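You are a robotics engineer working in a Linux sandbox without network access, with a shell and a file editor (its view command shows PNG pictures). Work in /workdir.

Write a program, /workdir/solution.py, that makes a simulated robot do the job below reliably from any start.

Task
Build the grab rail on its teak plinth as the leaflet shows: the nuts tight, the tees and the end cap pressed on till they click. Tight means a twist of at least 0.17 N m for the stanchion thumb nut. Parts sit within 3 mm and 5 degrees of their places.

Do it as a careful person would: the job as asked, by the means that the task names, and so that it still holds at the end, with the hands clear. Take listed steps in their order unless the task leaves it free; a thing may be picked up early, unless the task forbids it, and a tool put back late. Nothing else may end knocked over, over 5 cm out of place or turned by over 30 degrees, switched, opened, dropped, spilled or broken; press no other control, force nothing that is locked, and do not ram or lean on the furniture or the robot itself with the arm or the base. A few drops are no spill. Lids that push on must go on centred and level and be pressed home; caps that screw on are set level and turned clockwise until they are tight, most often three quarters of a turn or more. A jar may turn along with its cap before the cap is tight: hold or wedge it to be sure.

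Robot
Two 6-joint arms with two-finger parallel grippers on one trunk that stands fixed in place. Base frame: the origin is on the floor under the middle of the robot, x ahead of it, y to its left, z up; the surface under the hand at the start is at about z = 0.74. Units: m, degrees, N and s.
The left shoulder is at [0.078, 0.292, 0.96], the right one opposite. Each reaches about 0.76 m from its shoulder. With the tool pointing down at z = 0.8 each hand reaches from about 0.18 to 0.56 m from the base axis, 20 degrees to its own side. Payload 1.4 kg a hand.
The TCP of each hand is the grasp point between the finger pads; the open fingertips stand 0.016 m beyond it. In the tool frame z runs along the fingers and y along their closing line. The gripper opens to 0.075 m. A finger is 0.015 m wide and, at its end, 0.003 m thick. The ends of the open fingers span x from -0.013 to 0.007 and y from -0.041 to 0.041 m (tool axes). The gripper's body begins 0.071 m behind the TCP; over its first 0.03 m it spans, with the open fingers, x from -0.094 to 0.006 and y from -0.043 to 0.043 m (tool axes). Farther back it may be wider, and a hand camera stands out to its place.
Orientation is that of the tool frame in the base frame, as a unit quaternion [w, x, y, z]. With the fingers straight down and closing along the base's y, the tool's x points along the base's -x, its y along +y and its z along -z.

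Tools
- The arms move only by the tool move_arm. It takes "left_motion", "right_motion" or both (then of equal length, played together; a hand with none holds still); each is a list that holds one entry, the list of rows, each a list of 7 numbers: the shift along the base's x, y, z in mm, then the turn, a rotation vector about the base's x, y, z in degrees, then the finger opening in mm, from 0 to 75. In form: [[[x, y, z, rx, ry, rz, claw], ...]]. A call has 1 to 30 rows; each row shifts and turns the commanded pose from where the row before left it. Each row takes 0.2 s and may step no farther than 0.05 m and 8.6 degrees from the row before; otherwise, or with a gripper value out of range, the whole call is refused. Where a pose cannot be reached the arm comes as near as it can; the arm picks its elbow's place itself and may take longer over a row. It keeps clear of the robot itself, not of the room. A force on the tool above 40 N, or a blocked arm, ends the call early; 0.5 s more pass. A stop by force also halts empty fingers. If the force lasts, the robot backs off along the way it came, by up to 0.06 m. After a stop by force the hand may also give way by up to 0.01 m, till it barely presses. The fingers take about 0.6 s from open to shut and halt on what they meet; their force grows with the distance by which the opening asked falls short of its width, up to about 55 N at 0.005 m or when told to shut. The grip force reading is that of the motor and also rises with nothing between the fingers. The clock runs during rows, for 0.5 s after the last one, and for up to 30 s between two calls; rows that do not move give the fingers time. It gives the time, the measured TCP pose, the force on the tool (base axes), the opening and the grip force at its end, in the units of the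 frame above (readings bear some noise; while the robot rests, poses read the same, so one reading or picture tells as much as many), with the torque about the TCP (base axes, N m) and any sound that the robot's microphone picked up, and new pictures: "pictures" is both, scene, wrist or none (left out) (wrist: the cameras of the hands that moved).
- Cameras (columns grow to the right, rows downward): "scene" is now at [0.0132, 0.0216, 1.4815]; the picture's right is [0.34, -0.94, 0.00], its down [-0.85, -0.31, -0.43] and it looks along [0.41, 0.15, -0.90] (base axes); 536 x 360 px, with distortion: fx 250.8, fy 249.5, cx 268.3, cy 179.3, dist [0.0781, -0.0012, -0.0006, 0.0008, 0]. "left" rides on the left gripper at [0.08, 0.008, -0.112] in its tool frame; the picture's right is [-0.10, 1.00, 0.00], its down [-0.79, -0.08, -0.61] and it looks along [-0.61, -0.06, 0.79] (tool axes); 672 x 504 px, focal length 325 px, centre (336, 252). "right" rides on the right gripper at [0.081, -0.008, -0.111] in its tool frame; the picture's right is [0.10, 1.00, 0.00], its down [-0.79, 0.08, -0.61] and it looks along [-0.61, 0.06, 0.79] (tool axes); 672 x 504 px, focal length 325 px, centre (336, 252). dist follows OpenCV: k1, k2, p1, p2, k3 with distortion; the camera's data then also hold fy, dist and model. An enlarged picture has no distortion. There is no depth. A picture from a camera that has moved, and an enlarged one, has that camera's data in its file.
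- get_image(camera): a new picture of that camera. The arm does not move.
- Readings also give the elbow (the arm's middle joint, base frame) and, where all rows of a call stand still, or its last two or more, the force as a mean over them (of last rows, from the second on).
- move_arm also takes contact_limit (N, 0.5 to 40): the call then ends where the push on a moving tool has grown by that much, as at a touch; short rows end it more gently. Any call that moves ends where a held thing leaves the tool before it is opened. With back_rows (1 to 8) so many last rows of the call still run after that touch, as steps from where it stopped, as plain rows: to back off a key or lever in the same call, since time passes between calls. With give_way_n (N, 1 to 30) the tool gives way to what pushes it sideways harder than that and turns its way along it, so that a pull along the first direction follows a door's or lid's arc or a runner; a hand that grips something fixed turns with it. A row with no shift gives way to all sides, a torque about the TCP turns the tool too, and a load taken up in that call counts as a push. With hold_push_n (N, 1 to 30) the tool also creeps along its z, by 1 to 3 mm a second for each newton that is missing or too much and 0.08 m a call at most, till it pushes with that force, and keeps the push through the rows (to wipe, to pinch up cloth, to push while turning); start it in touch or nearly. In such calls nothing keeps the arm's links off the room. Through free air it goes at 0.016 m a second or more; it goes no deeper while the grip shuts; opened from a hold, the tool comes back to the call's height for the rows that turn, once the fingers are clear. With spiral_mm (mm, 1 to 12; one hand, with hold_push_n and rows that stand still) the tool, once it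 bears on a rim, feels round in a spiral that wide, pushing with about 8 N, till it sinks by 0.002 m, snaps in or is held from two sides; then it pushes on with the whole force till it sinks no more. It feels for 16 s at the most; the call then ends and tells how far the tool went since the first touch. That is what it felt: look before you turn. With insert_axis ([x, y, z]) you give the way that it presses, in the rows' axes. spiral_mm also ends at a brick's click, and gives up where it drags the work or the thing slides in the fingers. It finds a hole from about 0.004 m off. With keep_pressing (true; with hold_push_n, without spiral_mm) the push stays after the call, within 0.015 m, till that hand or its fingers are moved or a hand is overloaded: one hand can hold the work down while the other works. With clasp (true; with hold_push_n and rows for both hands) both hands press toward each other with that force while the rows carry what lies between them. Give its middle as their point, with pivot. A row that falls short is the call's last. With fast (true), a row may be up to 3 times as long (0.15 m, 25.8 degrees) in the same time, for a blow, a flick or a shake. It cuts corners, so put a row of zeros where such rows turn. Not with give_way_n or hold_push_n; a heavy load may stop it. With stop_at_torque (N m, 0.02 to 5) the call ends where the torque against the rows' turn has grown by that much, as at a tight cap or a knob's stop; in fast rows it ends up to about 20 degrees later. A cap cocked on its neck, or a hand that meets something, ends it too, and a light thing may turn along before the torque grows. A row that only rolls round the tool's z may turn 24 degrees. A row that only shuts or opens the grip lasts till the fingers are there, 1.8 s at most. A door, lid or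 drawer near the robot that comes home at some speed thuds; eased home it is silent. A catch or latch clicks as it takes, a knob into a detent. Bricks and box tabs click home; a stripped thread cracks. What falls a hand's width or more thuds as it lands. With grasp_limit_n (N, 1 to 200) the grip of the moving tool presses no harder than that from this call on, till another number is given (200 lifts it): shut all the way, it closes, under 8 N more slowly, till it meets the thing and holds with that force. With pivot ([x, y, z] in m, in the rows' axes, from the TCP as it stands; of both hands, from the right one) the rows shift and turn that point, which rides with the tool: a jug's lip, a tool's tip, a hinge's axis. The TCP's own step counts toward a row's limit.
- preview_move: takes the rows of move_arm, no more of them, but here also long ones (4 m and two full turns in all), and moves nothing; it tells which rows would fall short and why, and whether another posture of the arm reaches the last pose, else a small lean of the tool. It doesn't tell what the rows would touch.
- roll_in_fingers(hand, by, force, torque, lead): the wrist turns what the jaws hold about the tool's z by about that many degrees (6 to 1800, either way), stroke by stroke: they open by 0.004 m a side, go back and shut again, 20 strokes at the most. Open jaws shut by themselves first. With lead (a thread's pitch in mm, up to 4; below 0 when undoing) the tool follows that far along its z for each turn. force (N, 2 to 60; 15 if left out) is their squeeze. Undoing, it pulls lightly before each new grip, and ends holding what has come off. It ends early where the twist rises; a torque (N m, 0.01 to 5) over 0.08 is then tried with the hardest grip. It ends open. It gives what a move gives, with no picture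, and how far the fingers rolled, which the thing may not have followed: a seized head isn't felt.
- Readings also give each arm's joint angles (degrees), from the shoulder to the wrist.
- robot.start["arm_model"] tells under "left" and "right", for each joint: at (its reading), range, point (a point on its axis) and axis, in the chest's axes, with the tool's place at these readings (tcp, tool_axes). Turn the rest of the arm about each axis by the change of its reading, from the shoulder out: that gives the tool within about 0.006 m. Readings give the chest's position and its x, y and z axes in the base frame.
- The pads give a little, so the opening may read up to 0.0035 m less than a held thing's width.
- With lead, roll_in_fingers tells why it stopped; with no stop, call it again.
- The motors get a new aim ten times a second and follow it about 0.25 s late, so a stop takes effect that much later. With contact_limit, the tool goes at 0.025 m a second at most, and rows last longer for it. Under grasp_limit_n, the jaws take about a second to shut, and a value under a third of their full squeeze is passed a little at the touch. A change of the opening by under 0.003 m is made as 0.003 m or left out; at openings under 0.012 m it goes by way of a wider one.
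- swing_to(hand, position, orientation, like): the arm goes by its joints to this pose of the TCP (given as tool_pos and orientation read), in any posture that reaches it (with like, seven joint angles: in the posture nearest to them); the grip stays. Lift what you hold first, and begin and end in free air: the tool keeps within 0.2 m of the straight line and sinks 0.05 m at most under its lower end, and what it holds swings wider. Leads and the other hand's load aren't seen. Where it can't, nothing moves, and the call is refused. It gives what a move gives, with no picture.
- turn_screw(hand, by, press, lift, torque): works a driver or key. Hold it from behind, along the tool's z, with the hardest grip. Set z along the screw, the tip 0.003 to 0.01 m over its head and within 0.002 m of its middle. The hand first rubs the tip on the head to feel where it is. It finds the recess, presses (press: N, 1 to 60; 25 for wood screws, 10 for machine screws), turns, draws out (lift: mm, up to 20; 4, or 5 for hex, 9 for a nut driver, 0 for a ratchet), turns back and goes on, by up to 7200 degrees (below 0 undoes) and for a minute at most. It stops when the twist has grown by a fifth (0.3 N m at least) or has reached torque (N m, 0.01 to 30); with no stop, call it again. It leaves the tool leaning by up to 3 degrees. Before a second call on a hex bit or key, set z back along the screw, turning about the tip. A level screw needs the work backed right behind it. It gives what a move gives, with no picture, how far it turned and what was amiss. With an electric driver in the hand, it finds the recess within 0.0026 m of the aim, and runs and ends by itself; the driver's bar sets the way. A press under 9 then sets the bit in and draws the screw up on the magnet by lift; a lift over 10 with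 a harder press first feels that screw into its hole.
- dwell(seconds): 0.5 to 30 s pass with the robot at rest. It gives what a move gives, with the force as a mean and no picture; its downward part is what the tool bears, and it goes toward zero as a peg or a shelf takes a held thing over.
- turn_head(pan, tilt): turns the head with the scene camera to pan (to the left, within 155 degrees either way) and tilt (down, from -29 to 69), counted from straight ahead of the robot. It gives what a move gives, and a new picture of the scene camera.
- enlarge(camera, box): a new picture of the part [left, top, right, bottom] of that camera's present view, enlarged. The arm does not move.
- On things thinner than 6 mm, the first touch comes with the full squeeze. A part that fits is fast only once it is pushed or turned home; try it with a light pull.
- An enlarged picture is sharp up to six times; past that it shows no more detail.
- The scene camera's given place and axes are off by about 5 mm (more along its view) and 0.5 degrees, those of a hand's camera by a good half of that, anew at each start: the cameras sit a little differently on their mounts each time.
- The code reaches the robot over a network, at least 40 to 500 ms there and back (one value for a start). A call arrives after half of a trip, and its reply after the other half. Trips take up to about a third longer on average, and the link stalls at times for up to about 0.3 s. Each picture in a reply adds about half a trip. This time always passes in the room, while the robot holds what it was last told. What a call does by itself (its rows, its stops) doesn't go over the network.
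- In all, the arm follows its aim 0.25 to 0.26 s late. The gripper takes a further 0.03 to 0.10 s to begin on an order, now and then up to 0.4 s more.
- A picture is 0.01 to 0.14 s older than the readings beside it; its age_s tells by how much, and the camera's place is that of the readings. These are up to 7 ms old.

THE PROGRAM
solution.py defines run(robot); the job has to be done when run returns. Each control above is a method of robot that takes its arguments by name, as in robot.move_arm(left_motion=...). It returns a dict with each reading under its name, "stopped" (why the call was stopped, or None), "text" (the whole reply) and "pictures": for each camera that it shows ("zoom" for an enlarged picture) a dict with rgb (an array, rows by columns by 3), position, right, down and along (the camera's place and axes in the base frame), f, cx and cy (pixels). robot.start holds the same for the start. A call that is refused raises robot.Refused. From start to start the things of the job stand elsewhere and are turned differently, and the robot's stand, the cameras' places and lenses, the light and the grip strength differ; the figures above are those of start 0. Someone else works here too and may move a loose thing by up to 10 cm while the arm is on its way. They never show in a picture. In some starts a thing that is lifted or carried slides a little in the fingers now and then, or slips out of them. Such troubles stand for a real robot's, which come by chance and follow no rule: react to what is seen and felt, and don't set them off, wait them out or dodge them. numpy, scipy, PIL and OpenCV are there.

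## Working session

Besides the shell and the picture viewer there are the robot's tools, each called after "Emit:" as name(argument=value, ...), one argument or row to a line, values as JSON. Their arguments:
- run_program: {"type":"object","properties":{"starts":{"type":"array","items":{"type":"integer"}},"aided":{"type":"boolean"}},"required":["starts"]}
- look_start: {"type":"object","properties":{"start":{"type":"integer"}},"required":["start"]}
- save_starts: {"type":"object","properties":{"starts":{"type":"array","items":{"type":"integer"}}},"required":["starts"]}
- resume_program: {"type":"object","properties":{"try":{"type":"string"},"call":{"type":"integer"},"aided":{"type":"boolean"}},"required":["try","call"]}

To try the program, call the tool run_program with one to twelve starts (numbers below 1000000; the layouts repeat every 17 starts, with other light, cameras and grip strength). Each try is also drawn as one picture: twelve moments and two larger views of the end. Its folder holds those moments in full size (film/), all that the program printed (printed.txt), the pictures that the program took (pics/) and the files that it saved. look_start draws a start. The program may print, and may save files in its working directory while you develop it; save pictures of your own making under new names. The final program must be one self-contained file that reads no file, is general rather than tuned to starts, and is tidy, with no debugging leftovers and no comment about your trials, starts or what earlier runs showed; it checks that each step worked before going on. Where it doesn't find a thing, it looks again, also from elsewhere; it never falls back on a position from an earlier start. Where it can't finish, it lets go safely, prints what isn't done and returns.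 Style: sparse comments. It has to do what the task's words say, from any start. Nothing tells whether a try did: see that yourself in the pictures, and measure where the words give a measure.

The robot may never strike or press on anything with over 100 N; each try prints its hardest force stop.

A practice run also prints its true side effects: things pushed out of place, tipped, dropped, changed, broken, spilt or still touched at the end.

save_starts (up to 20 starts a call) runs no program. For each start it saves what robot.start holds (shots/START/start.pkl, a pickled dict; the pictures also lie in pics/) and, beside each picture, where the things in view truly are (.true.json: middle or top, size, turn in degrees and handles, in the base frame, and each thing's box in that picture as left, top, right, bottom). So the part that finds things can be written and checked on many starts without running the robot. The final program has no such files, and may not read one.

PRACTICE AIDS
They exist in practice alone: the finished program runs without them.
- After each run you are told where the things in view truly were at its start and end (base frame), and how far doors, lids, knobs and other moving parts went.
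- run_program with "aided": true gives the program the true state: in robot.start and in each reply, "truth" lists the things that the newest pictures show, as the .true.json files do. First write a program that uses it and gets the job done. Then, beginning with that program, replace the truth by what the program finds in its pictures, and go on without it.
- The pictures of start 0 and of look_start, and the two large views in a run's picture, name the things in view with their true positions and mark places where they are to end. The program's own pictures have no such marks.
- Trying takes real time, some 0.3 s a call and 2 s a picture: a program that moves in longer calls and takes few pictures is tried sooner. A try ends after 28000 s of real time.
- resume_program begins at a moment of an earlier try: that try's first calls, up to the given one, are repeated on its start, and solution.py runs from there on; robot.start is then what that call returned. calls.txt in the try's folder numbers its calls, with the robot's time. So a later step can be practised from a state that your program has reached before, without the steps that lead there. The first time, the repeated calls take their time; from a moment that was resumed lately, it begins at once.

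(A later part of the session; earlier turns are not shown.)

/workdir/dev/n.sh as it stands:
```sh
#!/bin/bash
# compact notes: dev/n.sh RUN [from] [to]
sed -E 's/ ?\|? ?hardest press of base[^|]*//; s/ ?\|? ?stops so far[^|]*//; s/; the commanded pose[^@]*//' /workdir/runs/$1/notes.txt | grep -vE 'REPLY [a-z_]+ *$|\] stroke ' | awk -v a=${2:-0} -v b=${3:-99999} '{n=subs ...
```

```bash
cd /workdir; W=220 dev/n.sh 078_start316 | cut -c1-220 | head -190; grep -n "room\|slide" runs/077_start316/notes.txt | head
```

```text
[529 1115s] pick grip [-2.  -0.6 -0.4] [-4.8  1.4  0.8] [ 10.3  60.   66.3  35.6  77.5 102.3]
[530 1118s] pick again [-0.   0.2 -1.4] [-7.   1.9  1.1]
[541 1141s] TROUBLE thread_tube Missing the tube is not where it was @ thread_tube>start_tube>bring>fetch>approach 
[552 1152s] survey [('plinth', 393, 136, 766), ('leaflet', 795, 73, 872), ('tube', 540, 153, 763), ('grip', 469, -113, 756), ('rest', 570, 146, 755), ('cap', 594, -94, 753)] [267.2 501.7]
[563 1183s] pick tube [ 0.1 -2.7  0.9] [1.7 0.  0.5] [ 23.2  65.   51.2  58.2  90.3 -64.9]
[564 1185s] pick again [-3.9 -0.3 -1.7] [-5.4  3.9  1. ]
[565 1187s] pick again [-0.2  0.4 -2.7] [ 2.6 -0.2  1.4]
[580 1209s] line_up 0 [ 2.1 15.9 -0.5  2.2 15.9 -0.6] [0.1 0.6 0.2]
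[583 1212s] line_up 1 [ 1.  13.8  0.9  0.8 13.8  0.9] [-0.   0.2 -0.2]
[585 1220s] shove 382 382.1 [ 0.6  0.1 -0.2  0.2  0.   0. ] [ 4.2  1.6 -2.7] [0.1 1.9 2.1]
[586 1221s] shove 367 366.9 [ 1.1 -0.1  0.  -0.1 -0.  -0.1] [ 2.9  1.4 -2.6] [0.1 2.1 1.3]
[587 1222s] shove 362 362.5 [ 1.8  0.5  0.1  0.  -0.  -0.2] [ 4.1  1.1 -1.8] [1.5 2.2 3.3]
[588 1224s] shove 352 351.5 [ 1.6 -0.5 -0.8 -0.1 -0.  -0. ] [ 2.9  2.  -3.2] [1.1 1.6 2.5]
[596 1238s] pick grip [-0.1  1.   1.3] [ 1.  -1.1  0.9] [ 23.2  51.7  80.3  43.1  82.2 -43.1]
[602 1248s] line_up 0 [-1.4 -0.6 35.4  0.3 -0.6 36.2] [ 0.3 -0.3 -0.6]
[604 1250s] line_up 1 [ 0.7  0.7 37.1  0.5  0.7 37.4] [0.1 0.1 0.1]
[609 1257s] grip (0, 0, 0) [ 1.6 -0.3 -5.6 -1.8 -0.2 -0.8] [-0.7 -1.5 -0.4]
[612 1261s] grip (0, 0, 0) [ 3.4  0.6 -0.2  1.7  0.6  2.6] [2.1 3.3 0.4]
[615 1265s] grip (0, 0, 0) [ 1.1  1.  -3.7  1.2  1.  -2.7] [-0.7 -1.9 -0.9]
[618 1268s] grip (0, 0, 0) [ 0.5 -1.6 -5.5  0.2 -1.5 -2.8] [ 2.9  4.5 -0.6]
[621 1272s] grip (0, 0, 0) [-0.6  0.4  0.2 -0.7  0.4  1.2] [ 1.2  3.8 -0.1]
[622 1274s] shove 338 338.6 [ 0.7  0.7  0.   0.1  0.  -0.2] [ 5.   0.8 -2.1] [0.1 0.  0.1]
[623 1275s] shove 327 327.6 [-0.5  0.6  0.2  0.4  0.  -0.2] [ 3.1  0.4 -3. ] [ 0.5 -0.4  0.4]
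[624 1277s] shove 319 320.0 [-0.8  0.5 -0.1  0.3  0.  -0.2] [ 0.1  1.  -3.1] [ 0.1 -0.8 -0.3]
[625 1277s] grip (0, 0, 0) [ 0.2 -1.  -0.1 -0.4 -1.   1.9] [ 0.1 -0.8 -0.3]
[626 1279s] shove 309 309.6 [0.1 0.5 0.5 0.4 0.  0.1] [-0.7  0.7 -3.3] [ 0.3 -1.6  0. ]
[627 1280s] shove 303 304.5 [ 0.   1.   0.1  0.3  0.  -0. ] [ 0.   0.1 -3.5] [-0.2 -1.  -0.9]
[628 1281s] shove 305 304.2 [ 0.1 -0.5  0.3  0.2  0.   0. ] [-0.5  1.2 -4.1] [-0.8 -0.9 -1. ]
[631 1285s] retake [1.  6.6 1.8] [-0.4  0.5 -0.8] [-0.2 -0.9 -0.4] 160.15718244007672
[639 1308s] shove 306 305.1 [ 0.2 -1.2 -1.4 -0.3 -0.  -0.3] [ 1.6  0.7 -3.1] [-0.7 -1.  -2.2]
[640 1308s] shove 305 304.8 [-0.6 -0.3 -0.6 -0.2 -0.  -0.3] [-0.3 -0.8 -3.9] [-0.4  0.3 -1.1]
[641 1310s] shove 294 295.7 [ 0.8  1.9  1.6  0.3 -0.  -0.6] [-0.1  0.9 -3.6] [ 0.6 -1.1 -0.2]
[642 1312s] shove 283 284.1 [ 0.   1.3  0.4  0.4 -0.  -0.2] [ 4.8  1.1 -1.5] [ 0.3 -1.2 -1. ]
[643 1314s] shove 272 273.0 [-0.2  1.2 -0.6  0.2 -0.  -0. ] [ 4.8  0.3 -2.7] [ 0.5 -0.2 -0.6]
[644 1315s] shove 261 262.2 [ 0.1  1.5 -0.6  0.1 -0.  -0.1] [ 4.7  2.2 -1.2] [-0.2 -0.5  0.8]
[645 1317s] shove 250 252.7 [ 0.5  2.9  0.5  0.4 -0.  -0.2] [ 8.9  1.5 -0.1] [ 0.  -0.7 -0.2]
[646 1318s] shove 239 240.6 [ 0.1  1.8  1.2  0.5 -0.  -0.1] [ 4.5  0.4 -2. ] [ 0.6 -0.5 -0.6]
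[647 1320s] shove 228 230.1 [ 0.2  2.3  1.1  0.7 -0.  -0.2] [ 4.9  1.  -0.3] [ 0.2  0.1 -0.6]
[648 1322s] shove 217 219.9 [-0.1  3.1  1.2  0.6 -0.  -0.1] [ 1.9  2.1 -2.5] [-0.3 -0.5 -1.2]
[649 1324s] shove 206 210.2 [-0.2  4.4  0.7  0.6 -0.  -0. ] [ 5.6  1.8 -1.3] [ 1.1 -0.3 -0.1]
[650 1325s] shove 195 198.4 [-0.1  3.7  0.5  0.7 -0.  -0.1] [ 1.5  1.  -1. ] [-0.4 -0.2  0. ]
[651 1327s] shove 184 186.9 [-0.1  3.1  1.6  0.9 -0.   0.1] [ 1.1  0.  -1.7] [ 0.4 -1.  -0.2]
[652 1329s] shove 173 180.3 [ 0.1  7.5  0.1  0.7 -0.  -0.3] [-4.4  3.4  0.5] [ 0.6 -0.9 -0.3]
[653 1331s] shove 162 175.6 [ 0.7 13.2 -0.8  0.9 -0.  -0.9] [-12.8   8.2   1.5] [-1.5 -1.5 -0.7]
[654 1332s] shove 158 174.6 [ 1.  17.  -0.8  1.3 -0.  -1.2] [-10.    9.8   0.9] [-0.5 -0.1 -0.2]
[655 1334s] shove 178 174.9 [ 0.9 -2.8 -0.5  1.2 -0.  -1.1] [-5.4  3.8  0.4] [-0.3 -1.8  0.1]
[660 1348s] shove 161 169.7 [ 2.1  9.  -3.   0.8 -0.  -1.6] [-14.4  13.6   4.6] [0.3 1.4 2.1]
[661 1350s] shove 152 168.3 [ 4.1 16.5  0.4  2.7 -0.1 -2.3] [-23.   15.6   2.6] [-0.2  2.   1.8]
[663 1352s] shove 172 175.0 [ 0.4  3.3  3.4  1.8 -0.  -0.8] [ 4.7 -2.7  3. ] [0.8 1.3 1.3]
[665 1360s] shove 156 169.4 [ 0.5 12.8  3.3  0.8 -0.  -0.6] [-14.1   8.1   3.2] [0.9 1.4 1.9]
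[666 1362s] shove 151 167.9 [ 0.6 16.4  2.5  1.8 -0.1 -0.8] [-10.1   8.7   2.5] [0.4 1.1 1.4]
[668 1364s] shove 171 173.2 [-0.5  1.8  2.8  1.6 -0.   0. ] [ 6.2 -2.6  2.9] [0.4 1.2 1.4]
[670 1372s] shove 159 166.6 [-0.9  7.9  2.7 -0.2  0.   0.5] [-6.3  5.6  2.8] [0.7 0.3 1.5]
[671 1374s] shove 152 166.2 [ 0.4 13.8  2.1  0.8 -0.  -0.5] [-8.8  7.7  1.4] [0.1 0.8 0.9]
[672 1376s] shove 148 165.3 [ 0.9 17.   2.1  1.7 -0.  -0.9] [-7.3  7.7  2.4] [0.9 1.2 1.3]
[674 1378s] shove 168 169.7 [-0.3  1.5  2.4  1.4 -0.   0. ] [ 3.  -1.6  2.8] [0.5 0.5 1. ]
[676 1385s] shove 159 160.2 [ 0.2  1.4  2.6 -0.3  0.   0.5] [0.1 1.6 3.2] [-0.1  0.7  2. ]
[679 1388s] retake [-0. 11.  8.] [ 0.  0. -1.] [-0. -1. -0.] 120.0
[682 1391s] TROUBLE thread_tube Missing the tube is not where it was @ thread_tube>retake_tube 
[693 1402s] survey [('plinth', 414, 134, 765), ('leaflet', 795, 73, 872), ('rest', 568, 146, 755), ('cap', 594, -94, 753)] [267.2 501.7]
[693 1402s] retake [-0. 11.  8.] [ 0.  0. -1.] [-0. -1. -0.] 120.0
[701 1426s] shove 150 153.2 [ 1.4  2.8 -0.1  0.3 -0.1 -1.1] [ 4.6  1.2 -1. ] [ 0.6 -1.2 -0.6]
[702 1428s] shove 139 146.9 [ 1.1  7.5 -0.4  1.  -0.1 -0.2] [2.1 4.  0.3] [-0.1 -1.  -0.9]
[703 1430s] shove 129 144.0 [ 3.  14.5 -0.2  2.3 -0.3  0.2] [ 3.8  4.4 -0.2] [-0.8 -0.4  1.3]
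[704 1431s] shove 126 142.6 [ 2.5 16.2 -0.3  2.7 -0.4  0.7] [ 1.5  5.  -1. ] [ 0.5 -0.1  0.5]
[706 1433s] shove 146 146.2 [ 0.5  0.3 -0.9  0.9 -0.1  0.8] [-5.1 -1.  -1.2] [-0.1  0.2  0.4]
[708 1441s] shove 129 138.4 [ 2.8  9.1 -0.5  1.6 -0.2  0.3] [4.4 3.5 0.1] [-0.3 -1.5  0.3]
[709 1443s] shove 120 134.8 [ 3.  14.1 -0.5  2.1 -0.3  0.3] [ 4.   5.3 -0.2] [ 0.4 -0.5  0. ]
[710 1445s] shove 117 130.0 [ 2.9 12.9 -0.4  2.4 -0.3  0.4] [4.8 3.1 1.1] [ 0.  -1.1  0.1]
[711 1446s] shove 116 126.5 [ 1.8 10.4 -0.7  2.3 -0.3  0.4] [ 2.9  2.4 -0.2] [-0.2 -1.3 -0.1]
[712 1448s] shove 106 118.4 [ 2.1 12.3 -0.4  2.4 -0.3  0.4] [4.2 3.9 0.3] [ 0.9 -0.7  0.7]
[714 1451s] shove 116 123.0 [ 1.4  6.9 -0.7  2.1 -0.2  0.6] [ 0.4 -1.1 -1. ] [ 0.6 -1.1  0. ]
[714 1451s] CHECKPOINT 13 714
[722 1468s] pick cap [-1.5 -1.   1. ] [-7.1 -3.6  1.6] [  33.    79.1   40.3   53.4  123.2 -106.6]
[723 1470s] pick again [0.3 0.3 2.9] [-3.  -2.2  1. ]
[731 1481s] line_up 0 [  3. -21.  -1.] [-0.1  0.  -0.1]
[734 1484s] line_up 1 [ -1.6 -20.6  -1.7] [ 0.5 -0.   0.1]
[737 1487s] line_up 2 [  0.4 -21.2   0.8] [-0.1  0.1 -0.1]
[739 1490s] ENTRY cap 17 7.7 [ 1.9 -1.  -0.2]
[741 1493s] press 0.25 [(array([ -2.2, -10. ,  -1.3]), array([-2.8,  0.8,  2.1, -0.4,  0.6,  0. ])), (array([4. , 7.5, 2.6]), array([ 1.7, -3.5, -1.1,  1.2,  0. ,  0.6]))] 
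[742 1495s] press 0.38 [(array([ -3.2, -13.1,  -2.9]), array([-3.1,  1.4,  2.6, -0.9,  0.7,  0. ])), (array([ 3.3, 13. ,  2.7]), array([ 1.5, -5.4, -1.2,  1. , -0.1,  0.6]))] 
[743 1497s] REPLY move_arm heard: snap @ 
[743 1497s] press 0.50 [(array([ -4. , -17.4,  -2.2]), array([-3.4,  2.8,  3.1, -0.8,  0.5,  0.1])), (array([ 2.4, 16.4,  1.1]), array([ 1.5, -7.1, -1.2,  0.7, -0.1,  0.5]))] heard: snap
[746 1501s] CHECKPOINT 14 746
[747 1503s] shove 116 121.1 [ 3.5  4.8 -0.6  1.5 -0.1  0.9] [ 5.4 -0.3  0. ] [ 1.1  0.4 -1.6]
[748 1504s] shove 106 119.4 [ 5.5 12.8 -0.4  2.1 -0.2  1. ] [4.4 5.3 0. ] [ 0.8  1.6 -1.9]
[750 1506s] shove 116 122.6 [ 3.6  6.2 -1.1  1.7 -0.2  1.1] [ 2.8 -0.9  0.7] [-0.3  0.2 -1.6]
[753 1512s] grip ends [-80.  72.] 0.40 0.01
[760 1528s] nudge [-0.   1.2  0. ] [-5.1 -4.3 -0.3]
[761 1530s] nudge [-0.1 -1.6 -0.2] [-0.9 -2.  -0.4]
[766 1537s] grip ends [-74.   78.8] 0.40 0.01
[773 1553s] nudge [-0.4 -2.1  0.1] [3.8 3.1 1.1]
[774 1555s] nudge [-0.7 -0.7  0.4] [4.7 5.  0.6]
[775 1556s] nudge [-1.   1.2  1. ] [1.6 3.  0.4]
[780 1564s] grip ends [-77.5  74.2] 0.40 0.01
[787 1580s] nudge [0.5 1.4 0.1] [-2.7 -2.8 -0.1]
[788 1581s] nudge [ 0.6  1.2 -0.1] [-3.7 -4.  -0.7]
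[789 1582s] nudge [0.5 1.3 0. ] [-3.4 -4.  -0.3]
[790 1584s] nudge [0.7 1.  0.3] [-4.  -4.3 -0.4]
[795 1591s] grip ends [-77.   74.5] 0.39 0.01
[802 1607s] nudge [-0.2  0.1 -1.6] [-3.7 -4.7 -0.6]
[807 1614s] grip ends [-76.  76.] 0.39 0.01
[808 1617s] shove 111 120.5 [ 4.1  9.2 -0.9  1.3 -0.1  1. ] [ 6.2  3.7 -0.2] [1.1 1.8 0.8]
[814 1626s] grip ends [-76.  76.] 0.39 0.01
[814 1626s] RESULT 0.0 [  -0.1 -123.2  111.4]
[814 1626s] CHECKPOINT 15 814
[814 1626s] END [('teak plinth', [0.415, 0.132, 0.763], -102.0), ('stanchion pad', [0.437, 0.229, 0.767], -102.0), ('rail stanchion', [0.437, 0.229, 0.804], -102.0), ('stanchion pad', [0.394, 0.033, 0.767], -102.0), ('ra
```

```bash
cd /workdir; for r in runs/076_start* runs/077_start*; do echo "== $r"; grep -h "shove\|retake\|TROUBLE thread" $r/notes.txt | awk '{ if ($3=="shove") { if ($4<200) printf "%s>%s ", $4,$5 } else if ($3=="retake") printf "RT "; else printf "TROUBLE " } END {print ""}' | cut -c1-600; done
```

```text
== runs/076_start206
RT 197>197.9 186>187.4 175>175.9 164>164.8 160>160.0 149>150.0 138>139.3 127>128.5 116>118.9 106>118.2 116>121.2 111>119.8 
== runs/076_start209
RT 199>200.4 188>189.7 177>178.2 166>174.6 157>162.5 151>157.6 140>145.5 145>147.4 RT 136>137.7 126>128.4 116>119.8 106>119.2 116>120.1 111>117.9 
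== runs/076_start213
RT 190>195.5 179>183.9 168>175.2 159>166.2 166>167.6 RT 160>161.4 150>152.7 139>141.5 128>130.7 116>121.3 106>120.4 116>121.6 111>117.5 
== runs/076_start214
RT 190>194.6 179>184.3 168>174.1 157>171.3 153>170.7 173>178.1 160>164.9 155>158.8 159>158.8 RT 151>153.6 140>143.6 129>132.3 125>127.6 116>119.4 106>118.0 116>122.2 111>120.3 
== runs/076_start310
TROUBLE TROUBLE RT 195>195.4 184>184.1 173>173.4 162>163.2 159>160.6 149>150.9 138>141.4 127>129.6 116>119.9 106>119.1 116>121.8 111>119.5 
== runs/076_start311
RT 194>199.8 183>189.5 172>179.3 161>178.3 160>177.2 180>180.7 163>169.8 154>160.7 150>156.9 139>147.0 129>135.3 122>128.6 129>130.3 RT 116>120.5 106>119.8 116>120.0 111>120.2 
== runs/076_start312
RT 195>196.8 184>186.1 173>175.8 162>165.8 156>160.7 149>154.5 138>142.0 127>130.6 116>119.8 106>118.6 116>121.7 111>119.6 RT 116>119.9 106>117.9 116>122.2 111>119.7 
== runs/076_start313
RT 198>202.0 187>190.4 176>181.1 165>174.6 157>173.4 177>180.7 160>164.2 156>159.5 148>150.8 137>139.6 126>128.6 116>120.3 106>119.3 116>121.3 111>119.9 
== runs/076_start314
RT 196>195.9 185>185.3 174>179.6 163>176.1 158>175.6 178>179.6 161>166.0 155>159.0 148>150.4 137>140.5 126>129.1 129>130.4 RT 116>119.6 106>118.8 116>121.4 111>121.2 
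== runs/076_start315
RT 189>190.5 178>179.7 167>171.4 156>160.3 149>154.4 138>143.9 127>132.3 123>127.5 116>121.7 106>117.8 116>121.2 111>119.1 
== runs/076_start316
RT 190>192.5 179>181.1 168>176.4 158>174.0 156>173.6 176>182.2 159>174.5 156>173.8 176>179.2 159>173.8 156>172.9 176>179.5 159>173.4 155>172.6 175>178.6 160>163.0 152>161.4 143>152.8 135>145.8 131>142.1 142>145.0 RT 131>140.8 123>134.9 117>130.4 116>128.7 106>118.8 116>120.4 111>119.6 RT 116>119.4 106>118.0 116>122.1 111>120.6 
== runs/077_start214
TROUBLE RT 194>200.7 183>188.9 172>176.1 161>173.4 155>171.5 175>176.5 164>167.2 161>165.7 166>167.5 RT 160>163.7 156>160.3 149>152.7 138>143.0 127>132.1 123>128.0 116>120.8 106>117.7 116>120.0 116>120.3 106>117.9 116>119.9 111>122.3 
== runs/077_start310
RT 189>189.7 178>178.4 167>168.4 159>159.4 148>149.5 137>138.1 127>129.0 116>117.4 106>117.3 116>120.8 116>119.7 106>118.4 116>121.7 111>120.9 
== runs/077_start312
RT 195>197.0 184>185.4 173>174.9 162>167.9 154>160.9 149>156.0 138>143.2 127>131.0 124>128.8 116>121.3 106>120.6 116>121.7 116>117.1 106>116.3 116>121.1 111>121.7 
== runs/077_start315
RT 190>193.7 179>182.5 168>171.9 165>169.2 169>170.3 RT 160>162.4 151>153.0 140>141.2 129>130.8 116>119.9 106>119.2 116>122.2 116>118.1 106>116.5 116>121.8 111>122.0 
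== runs/077_start316
RT 194>196.4 183>186.7 172>177.8 161>176.6 159>175.9 179>184.8 162>173.4 155>173.0 175>178.0 159>168.5 151>163.5 147>158.3 147>158.0 140>151.7 135>146.3 146>149.2 RT 135>145.8 128>140.5 123>133.8 117>127.7 116>126.9 106>118.6 116>122.7 116>121.8 106>118.0 116>122.9 111>121.9 RT 116>122.6 106>118.3 116>122.4 116>122.3 106>119.0 116>122.1 111>121.5 RT 116>123.6 106>119.3 116>122.5 116>122.6 106>118.9 116>122.6 111>121.6 RT 116>122.9 106>117.6 116>121.8 116>122.1 106>118.5 116>122.7 111>121.4 RT 116>122.7 106>117.5 116>122.4 116>122.5 106>118.8 116>122.8 111>121.4 RT 116>119.0 106>116.5 116>122.4
== runs/077_start323
RT 199>202.5 188>191.7 177>180.8 166>170.3 156>160.5 149>153.0 138>139.8 127>129.9 130>129.9 RT 116>120.1 106>119.1 116>121.4 116>119.7 106>119.2 116>121.8 111>120.5 
== runs/077_start324
RT 196>198.6 192>194.8 195>194.7 RT 196>195.8 196>196.3 185>187.9 174>176.8 163>165.7 158>159.4 148>150.1 137>139.2 129>131.2 131>131.1 RT 128>128.9 116>120.3 106>119.0 116>121.8 116>119.2 106>117.2 116>120.4 111>120.5 
== runs/077_start325
RT 196>198.5 185>187.4 174>177.3 163>173.6 156>161.0 150>154.2 139>144.8 128>135.2 120>127.6 116>123.8 106>118.6 116>120.9 116>118.9 106>118.0 116>121.0 111>121.7 
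== runs/077_start329
RT 195>195.1 184>184.6 173>176.0 162>173.9 156>173.7 176>178.3 160>162.4 151>154.4 140>143.2 129>131.6 126>127.6 116>119.1 106>118.2 116>121.4 111>120.3 RT 116>120.0 106>118.6 116>122.2 116>118.7 106>117.8 116>122.0 111>120.9 
== runs/077_start331
RT 189>190.3 178>180.5 167>169.0 160>163.0 163>163.7 RT 160>160.8 150>150.8 139>140.1 128>129.4 116>121.1 106>120.3 116>121.4 116>120.0 106>118.9 116>121.5 111>121.3 
== runs/077_start339
RT RT 194>196.6 183>186.4 172>175.3 161>165.4 156>157.9 147>149.9 136>138.5 127>131.6 132>132.2 RT 128>128.5 116>121.1 106>120.2 116>121.4 116>120.2 106>119.8 116>120.1 111>120.4 
```

```bash
cd /workdir; cat src/d_arm.py
```

```text
# ---------------------------------------------------------------- arms

JOINTS = [0, 1, 3, 4, 5, 6]
UPRIGHT = np.array([0, 0, 90, 90, 90, 0]) * DEG
SMALL = 40 * MM
# An elbow that is bent less than EASY degrees is unsteady; it is used down to STRETCHED only at need.
EASY, STRETCHED = 34, 17
STIFFNESS = np.array([80, 80, 80, 20, 15, 15])
DEAD_BAND = np.array([0.24, 0.6, 0.42, 0.37, 0.44, 0.34]) * DEG
# Calibration of an arm: joint offsets, joint play, sag under load, camera mount, arm base.
CALIBRATION = np.r_[[0] * 6, np.array([0.2, 0.1, 0.1, 0.1, 0.12, 0.14]) * DEG, np.array([0.03, 0.03, 0.4]) * DEG, [0] * 12]
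CALIBRATION_SPREAD = np.r_[[2 * DEG] * 6, [0.08 * DEG] * 6, np.array([0.06, 0.06, 0.3]) * DEG,
                           2 * MM, 2 * MM, 3.5 * MM, [0.3 * DEG] * 3, [1.5 * MM] * 3, [0.2 * DEG] * 3]


def from_quaternion(w, x, y, z):
    return Rotation.from_quat([x, y, z, w]).as_matrix()


class Arm:
    """Kinematics of one arm. Joint angles are those that the motors read; poses are true ones."""

    def __init__(self, name, start):
        model, chest = start['arm_model'][name], np.array(start['chest position'])
        self.name = name
        self.limits = np.radians(model['range'])[JOINTS].T
        self.set_zero(np.radians(model['at'])[JOINTS], np.array(model['axis'])[JOINTS], np.array(model['point'])[JOINTS] + chest,
                      pose(model['tcp'] + chest, Rotation.from_matrix(np.array(model['tool_axes']).T).as_matrix()))
        self.lens = View(start['pictures'][name])
        self.mount = inv(self.home) @ self.lens.pose
        self.q = self.zero
        home, axes, points = self.chain(UPRIGHT)
        self.set_zero(UPRIGHT, axes, points, home)
        self.calibration = CALIBRATION.copy()
        self.hold()
        self.motion, self.sides, self.lag, self.run_ups = np.zeros(6), np.ones(6), np.zeros(6), 0
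        self.claw, self.width = 75.0, start[name + '_width'] / MM
        self.force, self.torque = np.zeros(3), np.zeros(3)
        self.load, self.busy, self.way_out = None, False, EZ
        self.weight, self.weight_at, self.drift = 0.0, np.zeros(3), np.zeros(6)

    def hold(self):
        """Takes the present pose for the commanded one, which is about right after a stop."""
        self.aim, self.command, self.in_step = self.q.copy(), self.chain(self.q)[0], False

    def set_zero(self, zero, axes, points, home):
        self.zero, self.axes, self.points, self.home = zero, axes / np.linalg.norm(axes, axis=1)[:, None], points, home
        self.screws = np.zeros((6, 4, 4))
        for screw, axis, point in zip(self.screws, self.axes, points):
            screw[:3, :3], screw[:3, 3] = np.cross(np.eye(3), axis), np.cross(point, axis)
        self.wrist = np.r_[points[5, :2], points[4, 2]]

    def chain(self, q):
        """Tool pose, joint axes and joint points of an ideal arm."""
        angle = (q - self.zero)[..., None, None]
        steps = np.eye(4) + np.sin(angle) * self.screws + (1 - np.cos(angle)) * (self.screws @ self.screws)
        for i in range(1, 6):
            steps[..., i, :, :] = steps[..., i - 1, :, :] @ steps[..., i, :, :]
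        axes = (steps[..., :3, :3] @ self.axes[..., None])[..., 0]
        points = (steps[..., :3, :3] @ self.points[..., None])[..., 0] + steps[..., :3, 3]
        return steps[..., 5, :, :] @ self.home, axes, points

    def jacobian(self, q, point):
        _, axes, points = self.chain(q)
        return np.vstack([np.cross(axes, point - points).T, axes.T])

    def bend(self, q, motion, calibration):
        """True minus read joint angles."""
        T, axes, points = self.chain(q + calibration[:6])
        masses = [(1.3, (points[..., 1, :] + points[..., 2, :]) / 2), (1.0, (points[..., 2, :] + points[..., 3, :]) / 2),
                  (0.45, points[..., 4, :]), (0.4, points[..., 5, :]), (0.6, points[..., 5, :] + 0.04 * T[..., :3, 2])]
        torque = np.zeros(q.shape)
        for last, (mass, centre) in enumerate(masses, 2):
            arm = centre[..., None, :] - points
            torque[..., :last] += 9.8 * mass * (axes[..., 1] * arm[..., 0] - axes[..., 0] * arm[..., 1])[..., :last]
        sag = np.r_[0, calibration[12:15], calibration[14], 0]
        return calibration[:6] + calibration[6:12] * np.clip(torque / 0.12 - motion, -1, 1) + sag * torque

    def true_chain(self, q, motion=0.0, calibration=None):
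        calibration = self.calibration if calibration is None else calibration
        T, _, points = self.chain(q + self.bend(q, motion, calibration))
        base = shift(*self.points[0]) @ twist(calibration[21:]) @ shift(*-self.points[0])
        return base @ T, apply(base, points)

    def tool(self):
        return self.true_chain(self.q, self.motion)[0]

    def camera_mount(self, calibration=None):
        return self.mount @ twist((self.calibration if calibration is None else calibration)[15:21])

    def camera(self, calibration=None):
        return self.true_chain(self.q, self.motion, calibration)[0] @ self.camera_mount(calibration)

    def solve(self, T, motion=0.0):
        """Joint angles for tool poses; NaN where the arm is too short."""
        T = shift(*self.points[0]) @ inv(twist(self.calibration[21:])) @ shift(*-self.points[0]) @ T @ inv(self.home)
        wrist = T[..., :3, :3] @ self.wrist + T[..., :3, 3] - self.points[0]
        azimuth = np.arctan2(wrist[..., 1], wrist[..., 0])
        rows = (T[..., 0, :3] + 1j * T[..., 1, :3]) * np.exp(-1j * azimuth)[..., None]
        R = np.stack([rows.real, rows.imag, T[..., 2, :3]], -2)
        pitch, lean = np.arctan2(R[..., 0, 2], R[..., 2, 2]), -np.arcsin(np.clip(R[..., 1, 2], -1, 1))
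        roll = np.arctan2(R[..., 1, 0], R[..., 1, 1])
        # In the arm's plane, points are complex numbers: height + i * reach.
        shoulder, elbow, knuckle, end = ((p - self.points[0]) @ (1j, 0, 1) for p in (*self.points[1:4], self.wrist))
        span = wrist[..., 2] + 1j * np.hypot(wrist[..., 0], wrist[..., 1]) - (end - knuckle) * np.exp(1j * pitch) - shoulder
        upper, fore = elbow - shoulder, knuckle - elbow
        cosine = (abs(span) ** 2 - abs(upper) ** 2 - abs(fore) ** 2) / (2 * abs(upper) * abs(fore))
        fold = np.arccos(np.where(abs(cosine) < 1, cosine, np.nan)) - np.angle(fore / upper)
        lift = np.angle(span * np.conj(upper + fore * np.exp(1j * fold)))
        q = UPRIGHT + np.stack([azimuth * self.axes[0, 2], lift, fold, wrap(pitch - lift - fold, 2 * math.pi),
                                lean * self.axes[4, 0], roll * self.axes[5, 2]], -1)
        return q - self.bend(q - self.calibration[:6], motion, self.calibration)

    def room(self, q, stretched=STRETCHED):
        """Degrees left to the nearest joint limit or to a stretched elbow."""
        low = np.r_[self.limits[0, :2], stretched * DEG, self.limits[0, 3:]]
        return np.nan_to_num(np.minimum(q - low, self.limits[1] - q).min(-1) / DEG, nan=-99)

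    def read(self, reply):
        q = np.radians(reply[self.name + '_joint angles'])[JOINTS]
        T = self.chain(q)[0]
        weight = np.repeat([1 / (0.1 * MM), 1 / (0.04 * DEG)], 3)
        J = self.jacobian(q, T[:3, 3]) * weight[:, None]
        error = gap(T, pose(reply[self.name + '_tool_pos'], from_quaternion(*reply[self.name + '_orientation']))) * weight
        self.follow(q + np.linalg.solve(J.T @ J + np.eye(6) / (0.03 * DEG) ** 2, J.T @ error))
        self.width = reply[self.name + '_width'] / MM
        self.force, self.torque = np.array(reply[self.name + '_ft_force']), np.array(reply[self.name + '_ft_torque'])

    def follow(self, q):
        """Keeps track of the side of its play on which each joint lies."""
        self.motion = np.clip(self.motion + (q - self.q) / np.maximum(self.calibration[6:12], 0.05 * DEG), -1, 1)
        self.q = q

    def middle(self):
        """The angles that give the present pose with each joint in the middle of its play."""
        return self.q + self.bend(self.q, self.motion, self.calibration) - self.bend(self.q, 0.0, self.calibration)

    def lead(self, path):
        """Aims that make the joints follow a path, in spite of friction and play."""
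        side, last, sides = np.zeros(6), self.middle(), []
        for q in path:
            side = np.where(np.abs(q - last) > 0.04 * DEG, np.sign(q - last), side)
            last = np.where(np.abs(q - last) > 0.04 * DEG, q, last)
            sides.append(side)
        sides = np.array(sides)
        return np.where(sides == 0, self.q + np.clip(self.aim - self.q, -DEAD_BAND, DEAD_BAND), self.aims(path, sides))

    def aims(self, q, sides):
        aims = q + self.bend(q, 0.0, self.calibration) - self.bend(q, sides, self.calibration) + sides * DEAD_BAND
        if self.load:
            T, axes, points = self.chain(q)
            lever = (T @ np.r_[self.weight_at, 1])[..., None, :3] - points
            aims += self.weight * np.cross(axes, lever)[..., 2] / STIFFNESS
        return aims

    def steps(self, waypoints, length, angle):
        """Joint waypoints cut into steps of at most this many mm and degrees."""
        path = []
        for a, b in zip(waypoints[:-1], waypoints[1:]):
            T = self.chain(np.linspace(a, b, 9))[0]
            moves = np.array([gap(A, B) for A, B in zip(T[:-1], T[1:])])
            count = max(8 * np.linalg.norm(moves[:, :3], axis=1).max() / (length * MM),
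                        8 * np.linalg.norm(moves[:, 3:], axis=1).max() / (angle * DEG), np.abs(b - a).max() / (1.6 * angle * DEG))
            path += list(np.linspace(a, b, math.ceil(count + 1e-6) + 1)[1:])


class Body:
    """The calls to the robot, with both arms' readings and commanded poses kept up to date."""

    def __init__(self, robot):
        self.robot = robot
        self.arms = self.left, self.right = Arm('left', robot.start), Arm('right', robot.start)
        self.heard = ''
        self.heed(robot.start)

    def other(self, arm):
        return self.right if arm is self.left else self.left

    def heed(self, reply):
        for arm in self.arms:
            arm.read(reply)
        self.heard += ' '.join(line for line in reply['text'].splitlines() if line.startswith(('sound', 'heard')))
        return reply

    def rows(self, arm, aims):
        """Rows in whole tenths of a mm, as the robot takes them, and the commanded pose that they end at."""
        command, rows = arm.command, []
        for T, opening in zip(arm.chain(aims[:, :6])[0], aims[:, 6]):
            step = gap(command, T) / UNITS
            rows.append([*step[:3].round(1), *step[3:].round(2), opening])
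            command = moved(command, rows[-1][:6] * UNITS)
        return np.array(rows), command

    def fit_rows(self, aims, stride):
        """Gives the arms' rows an opening, makes them equal in number, and splits those that are too long."""
        count = max(map(len, aims.values()))
        aims = {arm: np.vstack([rows] + [rows[-1]] * (count - len(rows))) for arm, rows in aims.items()}
        aims = {arm: rows if rows.shape[1] > 6 else np.c_[rows, [arm.claw] * count] for arm, rows in aims.items()}
        rows = np.array([self.rows(arm, rows)[0] for arm, rows in aims.items()]) / stride
        size = np.maximum(np.linalg.norm(rows[..., :3], axis=-1) / 48, np.linalg.norm(rows[..., 3:6], axis=-1) / 8.3).max(0)
        at = np.concatenate([k + np.linspace(0, 1, int(n) + 2)[1:] for k, n in enumerate(size)])
        return {arm: np.array([np.interp(at, np.arange(count + 1), column) for column in np.vstack([[*arm.aim, rows[0, 6]], rows]).T]).T
                for arm, rows in aims.items()}, len(at)

    def play(self, aims, **options):
        """Sends each arm's rows of aims (six angles, perhaps an opening); raises Stopped if the robot ends the call early."""
        aims, count = self.fit_rows(aims, 3 if options.get('fast') else 1)
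        for first in range(0, count, 30):
            part = {arm: rows[first:first + 30] for arm, rows in aims.items()}
            sent = {arm: self.rows(arm, rows) for arm, rows in part.items()}
            reply = self.robot.move_arm(**{arm.name + '_motion': [rows.tolist()] for arm, (rows, _) in sent.items()}, **options)
            for arm, rows in part.items():
                arm.claw = rows[-1, 6]
                if not reply['stopped']:
                    for aim in rows[:-1, :6] if np.abs(rows[:, :6] - arm.q).max() > 3 * DEG else []:
                        arm.follow(aim)
                    arm.aim, arm.command = rows[-1, :6], sent[arm][1]
            self.heed(reply)
            if reply['stopped']:
                self.stop(reply['stopped'])
            for arm, rows in part.items():
                if f'{arm.name} hand out of reach' in reply['text']:
                    self.regain_step(arm)
                    if np.abs(arm.q - rows[-1, :6]).max() > 8 * DEG:
                        raise Stopped(f'the {arm.name} arm did not get there')

    def stop(self, why):
        """A stop changes the commanded poses of both arms."""
        for arm in self.arms:
            arm.hold()
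        raise Stopped(why)

    def regain_step(self, arm):
        """Makes the commanded pose known again."""
        arm.hold()
        x, y, z, w = Rotation.from_matrix(arm.command[:3, :3]).as_quat()
        with contextlib.suppress(self.robot.Refused):
            self.heed(self.robot.swing_to(hand=arm.name, position=arm.command[:3, 3].tolist(), orientation=[w, x, y, z]))
            arm.in_step = True

    def follow(self, arm, waypoints, length=42, angle=7, rest=0):
        path = arm.steps([arm.middle(), *waypoints], length, angle)
        aims = arm.lead(path)
        self.play({arm: np.vstack([aims] + [aims[-1]] * rest)})

    def look_at(self, arm, thing, margin=14 * MM):
        """A picture of a thing by a hand's camera; of a small thing, an enlarged one."""
        middle = apply(arm.tool() @ thing.grip if thing is arm.load else thing.pose, thing.shape.middle)
        return self.look(arm, middle, 0.85 * thing.shape.radius + margin) if thing.shape.radius < SMALL else self.look(arm)

    def look(self, arm, point=None, radius=0.0):
        """A picture of a hand's camera, or an enlarged one of all within a radius of a point."""
        if arm.q[2] < EASY * DEG and self.heed(self.robot.dwell(seconds=1.5))['stopped']:
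            self.stop('the stretched arm was overloaded')
        if point is None:
            view = View(self.robot.get_image(camera=arm.name)['pictures'][arm.name])
        else:
            size, point = arm.lens.size, apply(inv(arm.camera()), point)
            half = size * np.clip(arm.lens.f * radius / point[2] / size[1], 1 / 8, 1 / 2)
            centre = np.clip(arm.lens.project(point), half, size - half)
            view = View(self.robot.enlarge(camera=arm.name, box=[*map(int, centre - half), *map(int, centre + half)])['pictures']['zoom'])
        T = view.pose @ inv(arm.mount)
        now = arm.chain(arm.q)[0]
        J = arm.jacobian(arm.q, now[:3, 3])
        arm.follow(arm.q + np.linalg.solve(J.T @ J + 1e-4 * np.eye(6), J.T @ gap(now, T)))
        view.pose = arm.camera()
        return view
```

```bash
cd /workdir; grep -h "grip (\|TROUBLE\|run " runs/077_start214/all.txt | sed -n '/grip (/,$p' | head -60 | cut -c1-170; for r in runs/076_start* runs/077_start*; do echo "== $r $(grep -c 'grip (' $r/notes.txt) $(grep -h TROUBLE $r/notes.txt | cut -d' ' -f4- | cut -c1-90 | tr '\n' ';')"; done
```

```text
[592 1269s] grip (0, 0, 0) [ 0.2 -2.6 -6.  -0.2 -2.6 -2.2] [ 0.6  0.2 -0.3]
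[593 1272s]    run 4 [-0.3 -0.1 -2.2] [-14. -44.  26.  12. -43. -10.]
[595 1273s] grip (0, 0, 0) [ 1.8 -0.2 -2.6  0.9 -0.2 -1.6] [ 1.   0.9 -0.7]
[596 1276s]    run 5 [-0.5 -0.  -3.8] [ -5. -41.  -5. -19.   3.  19.]
[598 1277s] grip (0, 0, 0) [ 0.5 -0.1 -4.8  0.8 -0.1 -3.2] [ 0.7  0.4 -0.2]
[599 1280s]    run 6 [-0.7 -1.3 -4.4] [ -2. -29. -40. -24.  -3.  12.]
[601 1281s] grip (0, 0, 0) [ 1.6 -1.5 -6.6  0.8 -1.5 -3.5] [ 0.5  0.  -0.1]
[602 1284s]    run 7 [ 0.4  0.1 -3.3] [ 10. -46.  22.  -5.  28.   7.]
[604 1285s] grip (0, 0, 0) [ 2.1 -0.4 -4.9  1.7 -0.4 -3.9] [ 0.1  0.1 -1.9]
[604 1285s] TROUBLE hold_grip Failed the grip does not go between the tees @ hold_grip>steady_grip 
[632 1341s]    run 1 [-0.4 -0.4  0.8] [  4.  16. -10.   6.  -1. -14.]
[635 1346s]    run 2 [-0.2  0.1 -0.8] [-13.   7. -35. -47. -24.  11.]
[640 1355s]    run 1 [-0.  -1.4 -1.1] [ 11.  11. -37.  -6.  15.  -5.]
[642 1359s]    run 2 [ 0.   0.3 -0.2] [ 5.  2. -2. -7. 25. 22.]
[646 1365s]    run 3 [-0.9 -0.1 -2.1] [-11. -44.  42.  41. -10. -11.]
[648 1366s] grip (0, 0, 0) [-0.1  0.2 -2.3 -0.3  0.2 -1.7] [ 0.9  0.2 -0.2]
[649 1368s]    run 4 [-1.6 -2.  -5. ] [  2. -20. -56.  -9.  31.  19.]
[651 1369s] grip (0, 0, 0) [ 1.2 -2.7 -6.8  0.9 -2.7 -3.8] [ 0.  -0.2 -0.4]
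[652 1372s]    run 5 [-0.1 -1.1 -2.9] [  8. -21. -16.  -9.  14.  -7.]
[654 1373s] grip (0, 0, 0) [ 1.9 -1.9 -5.1  0.6 -1.9 -2.9] [ 0.8  3.5 -0.7]
[655 1376s]    run 6 [0.2 0.2 0.8] [ 1. -2. 24. 22.  5. 21.]
[657 1377s] grip (0, 0, 0) [1.  0.2 0.  0.9 0.2 1. ] [-0.1  1.2  0.4]
[662 1384s] grip (0, 0, 0) [ 2.4 -1.8 -0.7  2.1 -1.8  0.7] [1.4 2.4 0.9]
[670 1406s]    run 1 [-1.2  0.1 -1.6] [ -5.  31.   0.   9.  -3. -18.]
[671 1408s]    run 2 [ 0.1 -0.5 -0.6] [  9.   0. -15. -14.  -6.  12.]
[705 1474s]    run 1 [0.2 0.5 0.2] [  3.  21. -21. -32.  -9.  13.]
[706 1476s]    run 2 [-0.9 -0.3 -0.3] [  3.   3. -15.   5.  11. -15.]
[723 1513s]    run 1 [ 1.3 -0.9  2.3] [ 10.  37.  26. -37.  -9.  14.]
[725 1515s]    run 2 [-0.9  0.3 -0.6] [  2. -45. -77.  84.  28.   8.]
[732 1530s]    run 1 [-1.2 -0.7 -1.4] [  9. -19.   5.  16.  29.   0.]
[735 1534s]    run 2 [-0.3 -0.8 -0. ] [  2.  23.  36. -30. -25. -11.]
[755 1566s]    run 1 [-0.6 -0.5  0.2] [  6.   4.   1. -21.  30.  33.]
[756 1569s]    run 2 [-0.1 -0.9  0.7] [ -4.  24.  22.   1. -34. -13.]
[769 1593s]    run 1 [ 0.2 -0.6  0.1] [11.  1.  0. -6. 15.  9.]
[770 1596s]    run 2 [-0.2 -0.   0.2] [-12.   9.   5.   1. -37.  -1.]
== runs/076_start206 3 
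== runs/076_start209 13 fasten Stopped stopped in row 6 (right hand): the held thing left the tool; the commanded ;fasten Missing the nut is not where it was @ fasten>set_nut>bring>fetch>pick ;set_tee Stopped stopped in row 5 (left hand): the held thing left the tool; the commanded ;hold_grip Failed the grip does not go between the tees @ hold_grip>steady_grip ;
== runs/076_start213 9 fasten Missing the nut is not where it was @ fasten>set_nut>bring>fetch>pick ;
== runs/076_start214 12 lay Missing the stanchion is not where it was @ lay>bring>fetch>pick ;set_tee Failed no clear way for the left arm @ set_tee>bring>fetch>approach>travel>route>r;set_tee Stopped stopped in row 29 (left hand): the force on the tool passed its limit at 4;hold_grip Failed the grip does not go between the tees @ hold_grip>steady_grip ;
== runs/076_start310 2 set_tee Failed no way to take the tee to its place @ set_tee>bring>fetch>plan ;set_tee Failed no way to take the tee to its place @ set_tee>bring>fetch>plan ;set_tee Failed no way to take the tee to its place @ set_tee>bring>fetch>plan ;set_tee Failed no way to take the tee to its place @ set_tee>bring>fetch>plan ;thread_tube Failed no way to take the tube to its place @ thread_tube>start_tube>bring>fet;thread_tube Failed no way to take the tube to its place @ thread_tube>start_tube>bring>fet;
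== runs/076_start311 6 lay Missing the stanchion is not where it was @ lay>bring>fetch>approach ;
== runs/076_start312 4 finish Failed the grip has slid off the middle @ finish ;
== runs/076_start313 6 lay Missing the stanchion is not where it was @ lay>bring>fetch>pick ;
== runs/076_start314 6 
== runs/076_start315 5 fasten Missing the nut is not where it was @ fasten>set_nut>bring>fetch>pick ;fasten Failed no clear way for the right arm @ fasten>set_nut>bring>travel>route>route ;
== runs/076_start316 27 finish Failed the tube and its cap are not home @ finish ;
== runs/077_start214 10 thread_tube Failed the fingers do not get round the tube @ thread_tube>start_tube>bring>fe;hold_grip Failed the grip does not go between the tees @ hold_grip>steady_grip ;
== runs/077_start310 4 fasten Failed the nut does not go on @ fasten>set_nut>enter ;
== runs/077_start312 2 
== runs/077_start315 3 
== runs/077_start316 29 finish Failed the grip has slid off the middle @ finish ;finish Failed the grip has slid off the middle @ finish ;finish Failed the grip has slid off the middle @ finish ;finish Failed the grip has slid off the middle @ finish ;finish Failed the grip has slid off the middle @ finish ;
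== runs/077_start323 3 
== runs/077_start324 2 fasten Missing the nut is not where it was @ fasten>set_nut>bring>fetch>pick ;
== runs/077_start325 3 
== runs/077_start329 4 set_cap Missing the cap is not where it was @ set_cap>bring>fetch>approach ;
== runs/077_start331 4 
== runs/077_start339 3 lay Missing the pad is not where it was @ lay>bring>fetch>pick ;set_tee Failed the tee does not go on @ set_tee>enter ;
```

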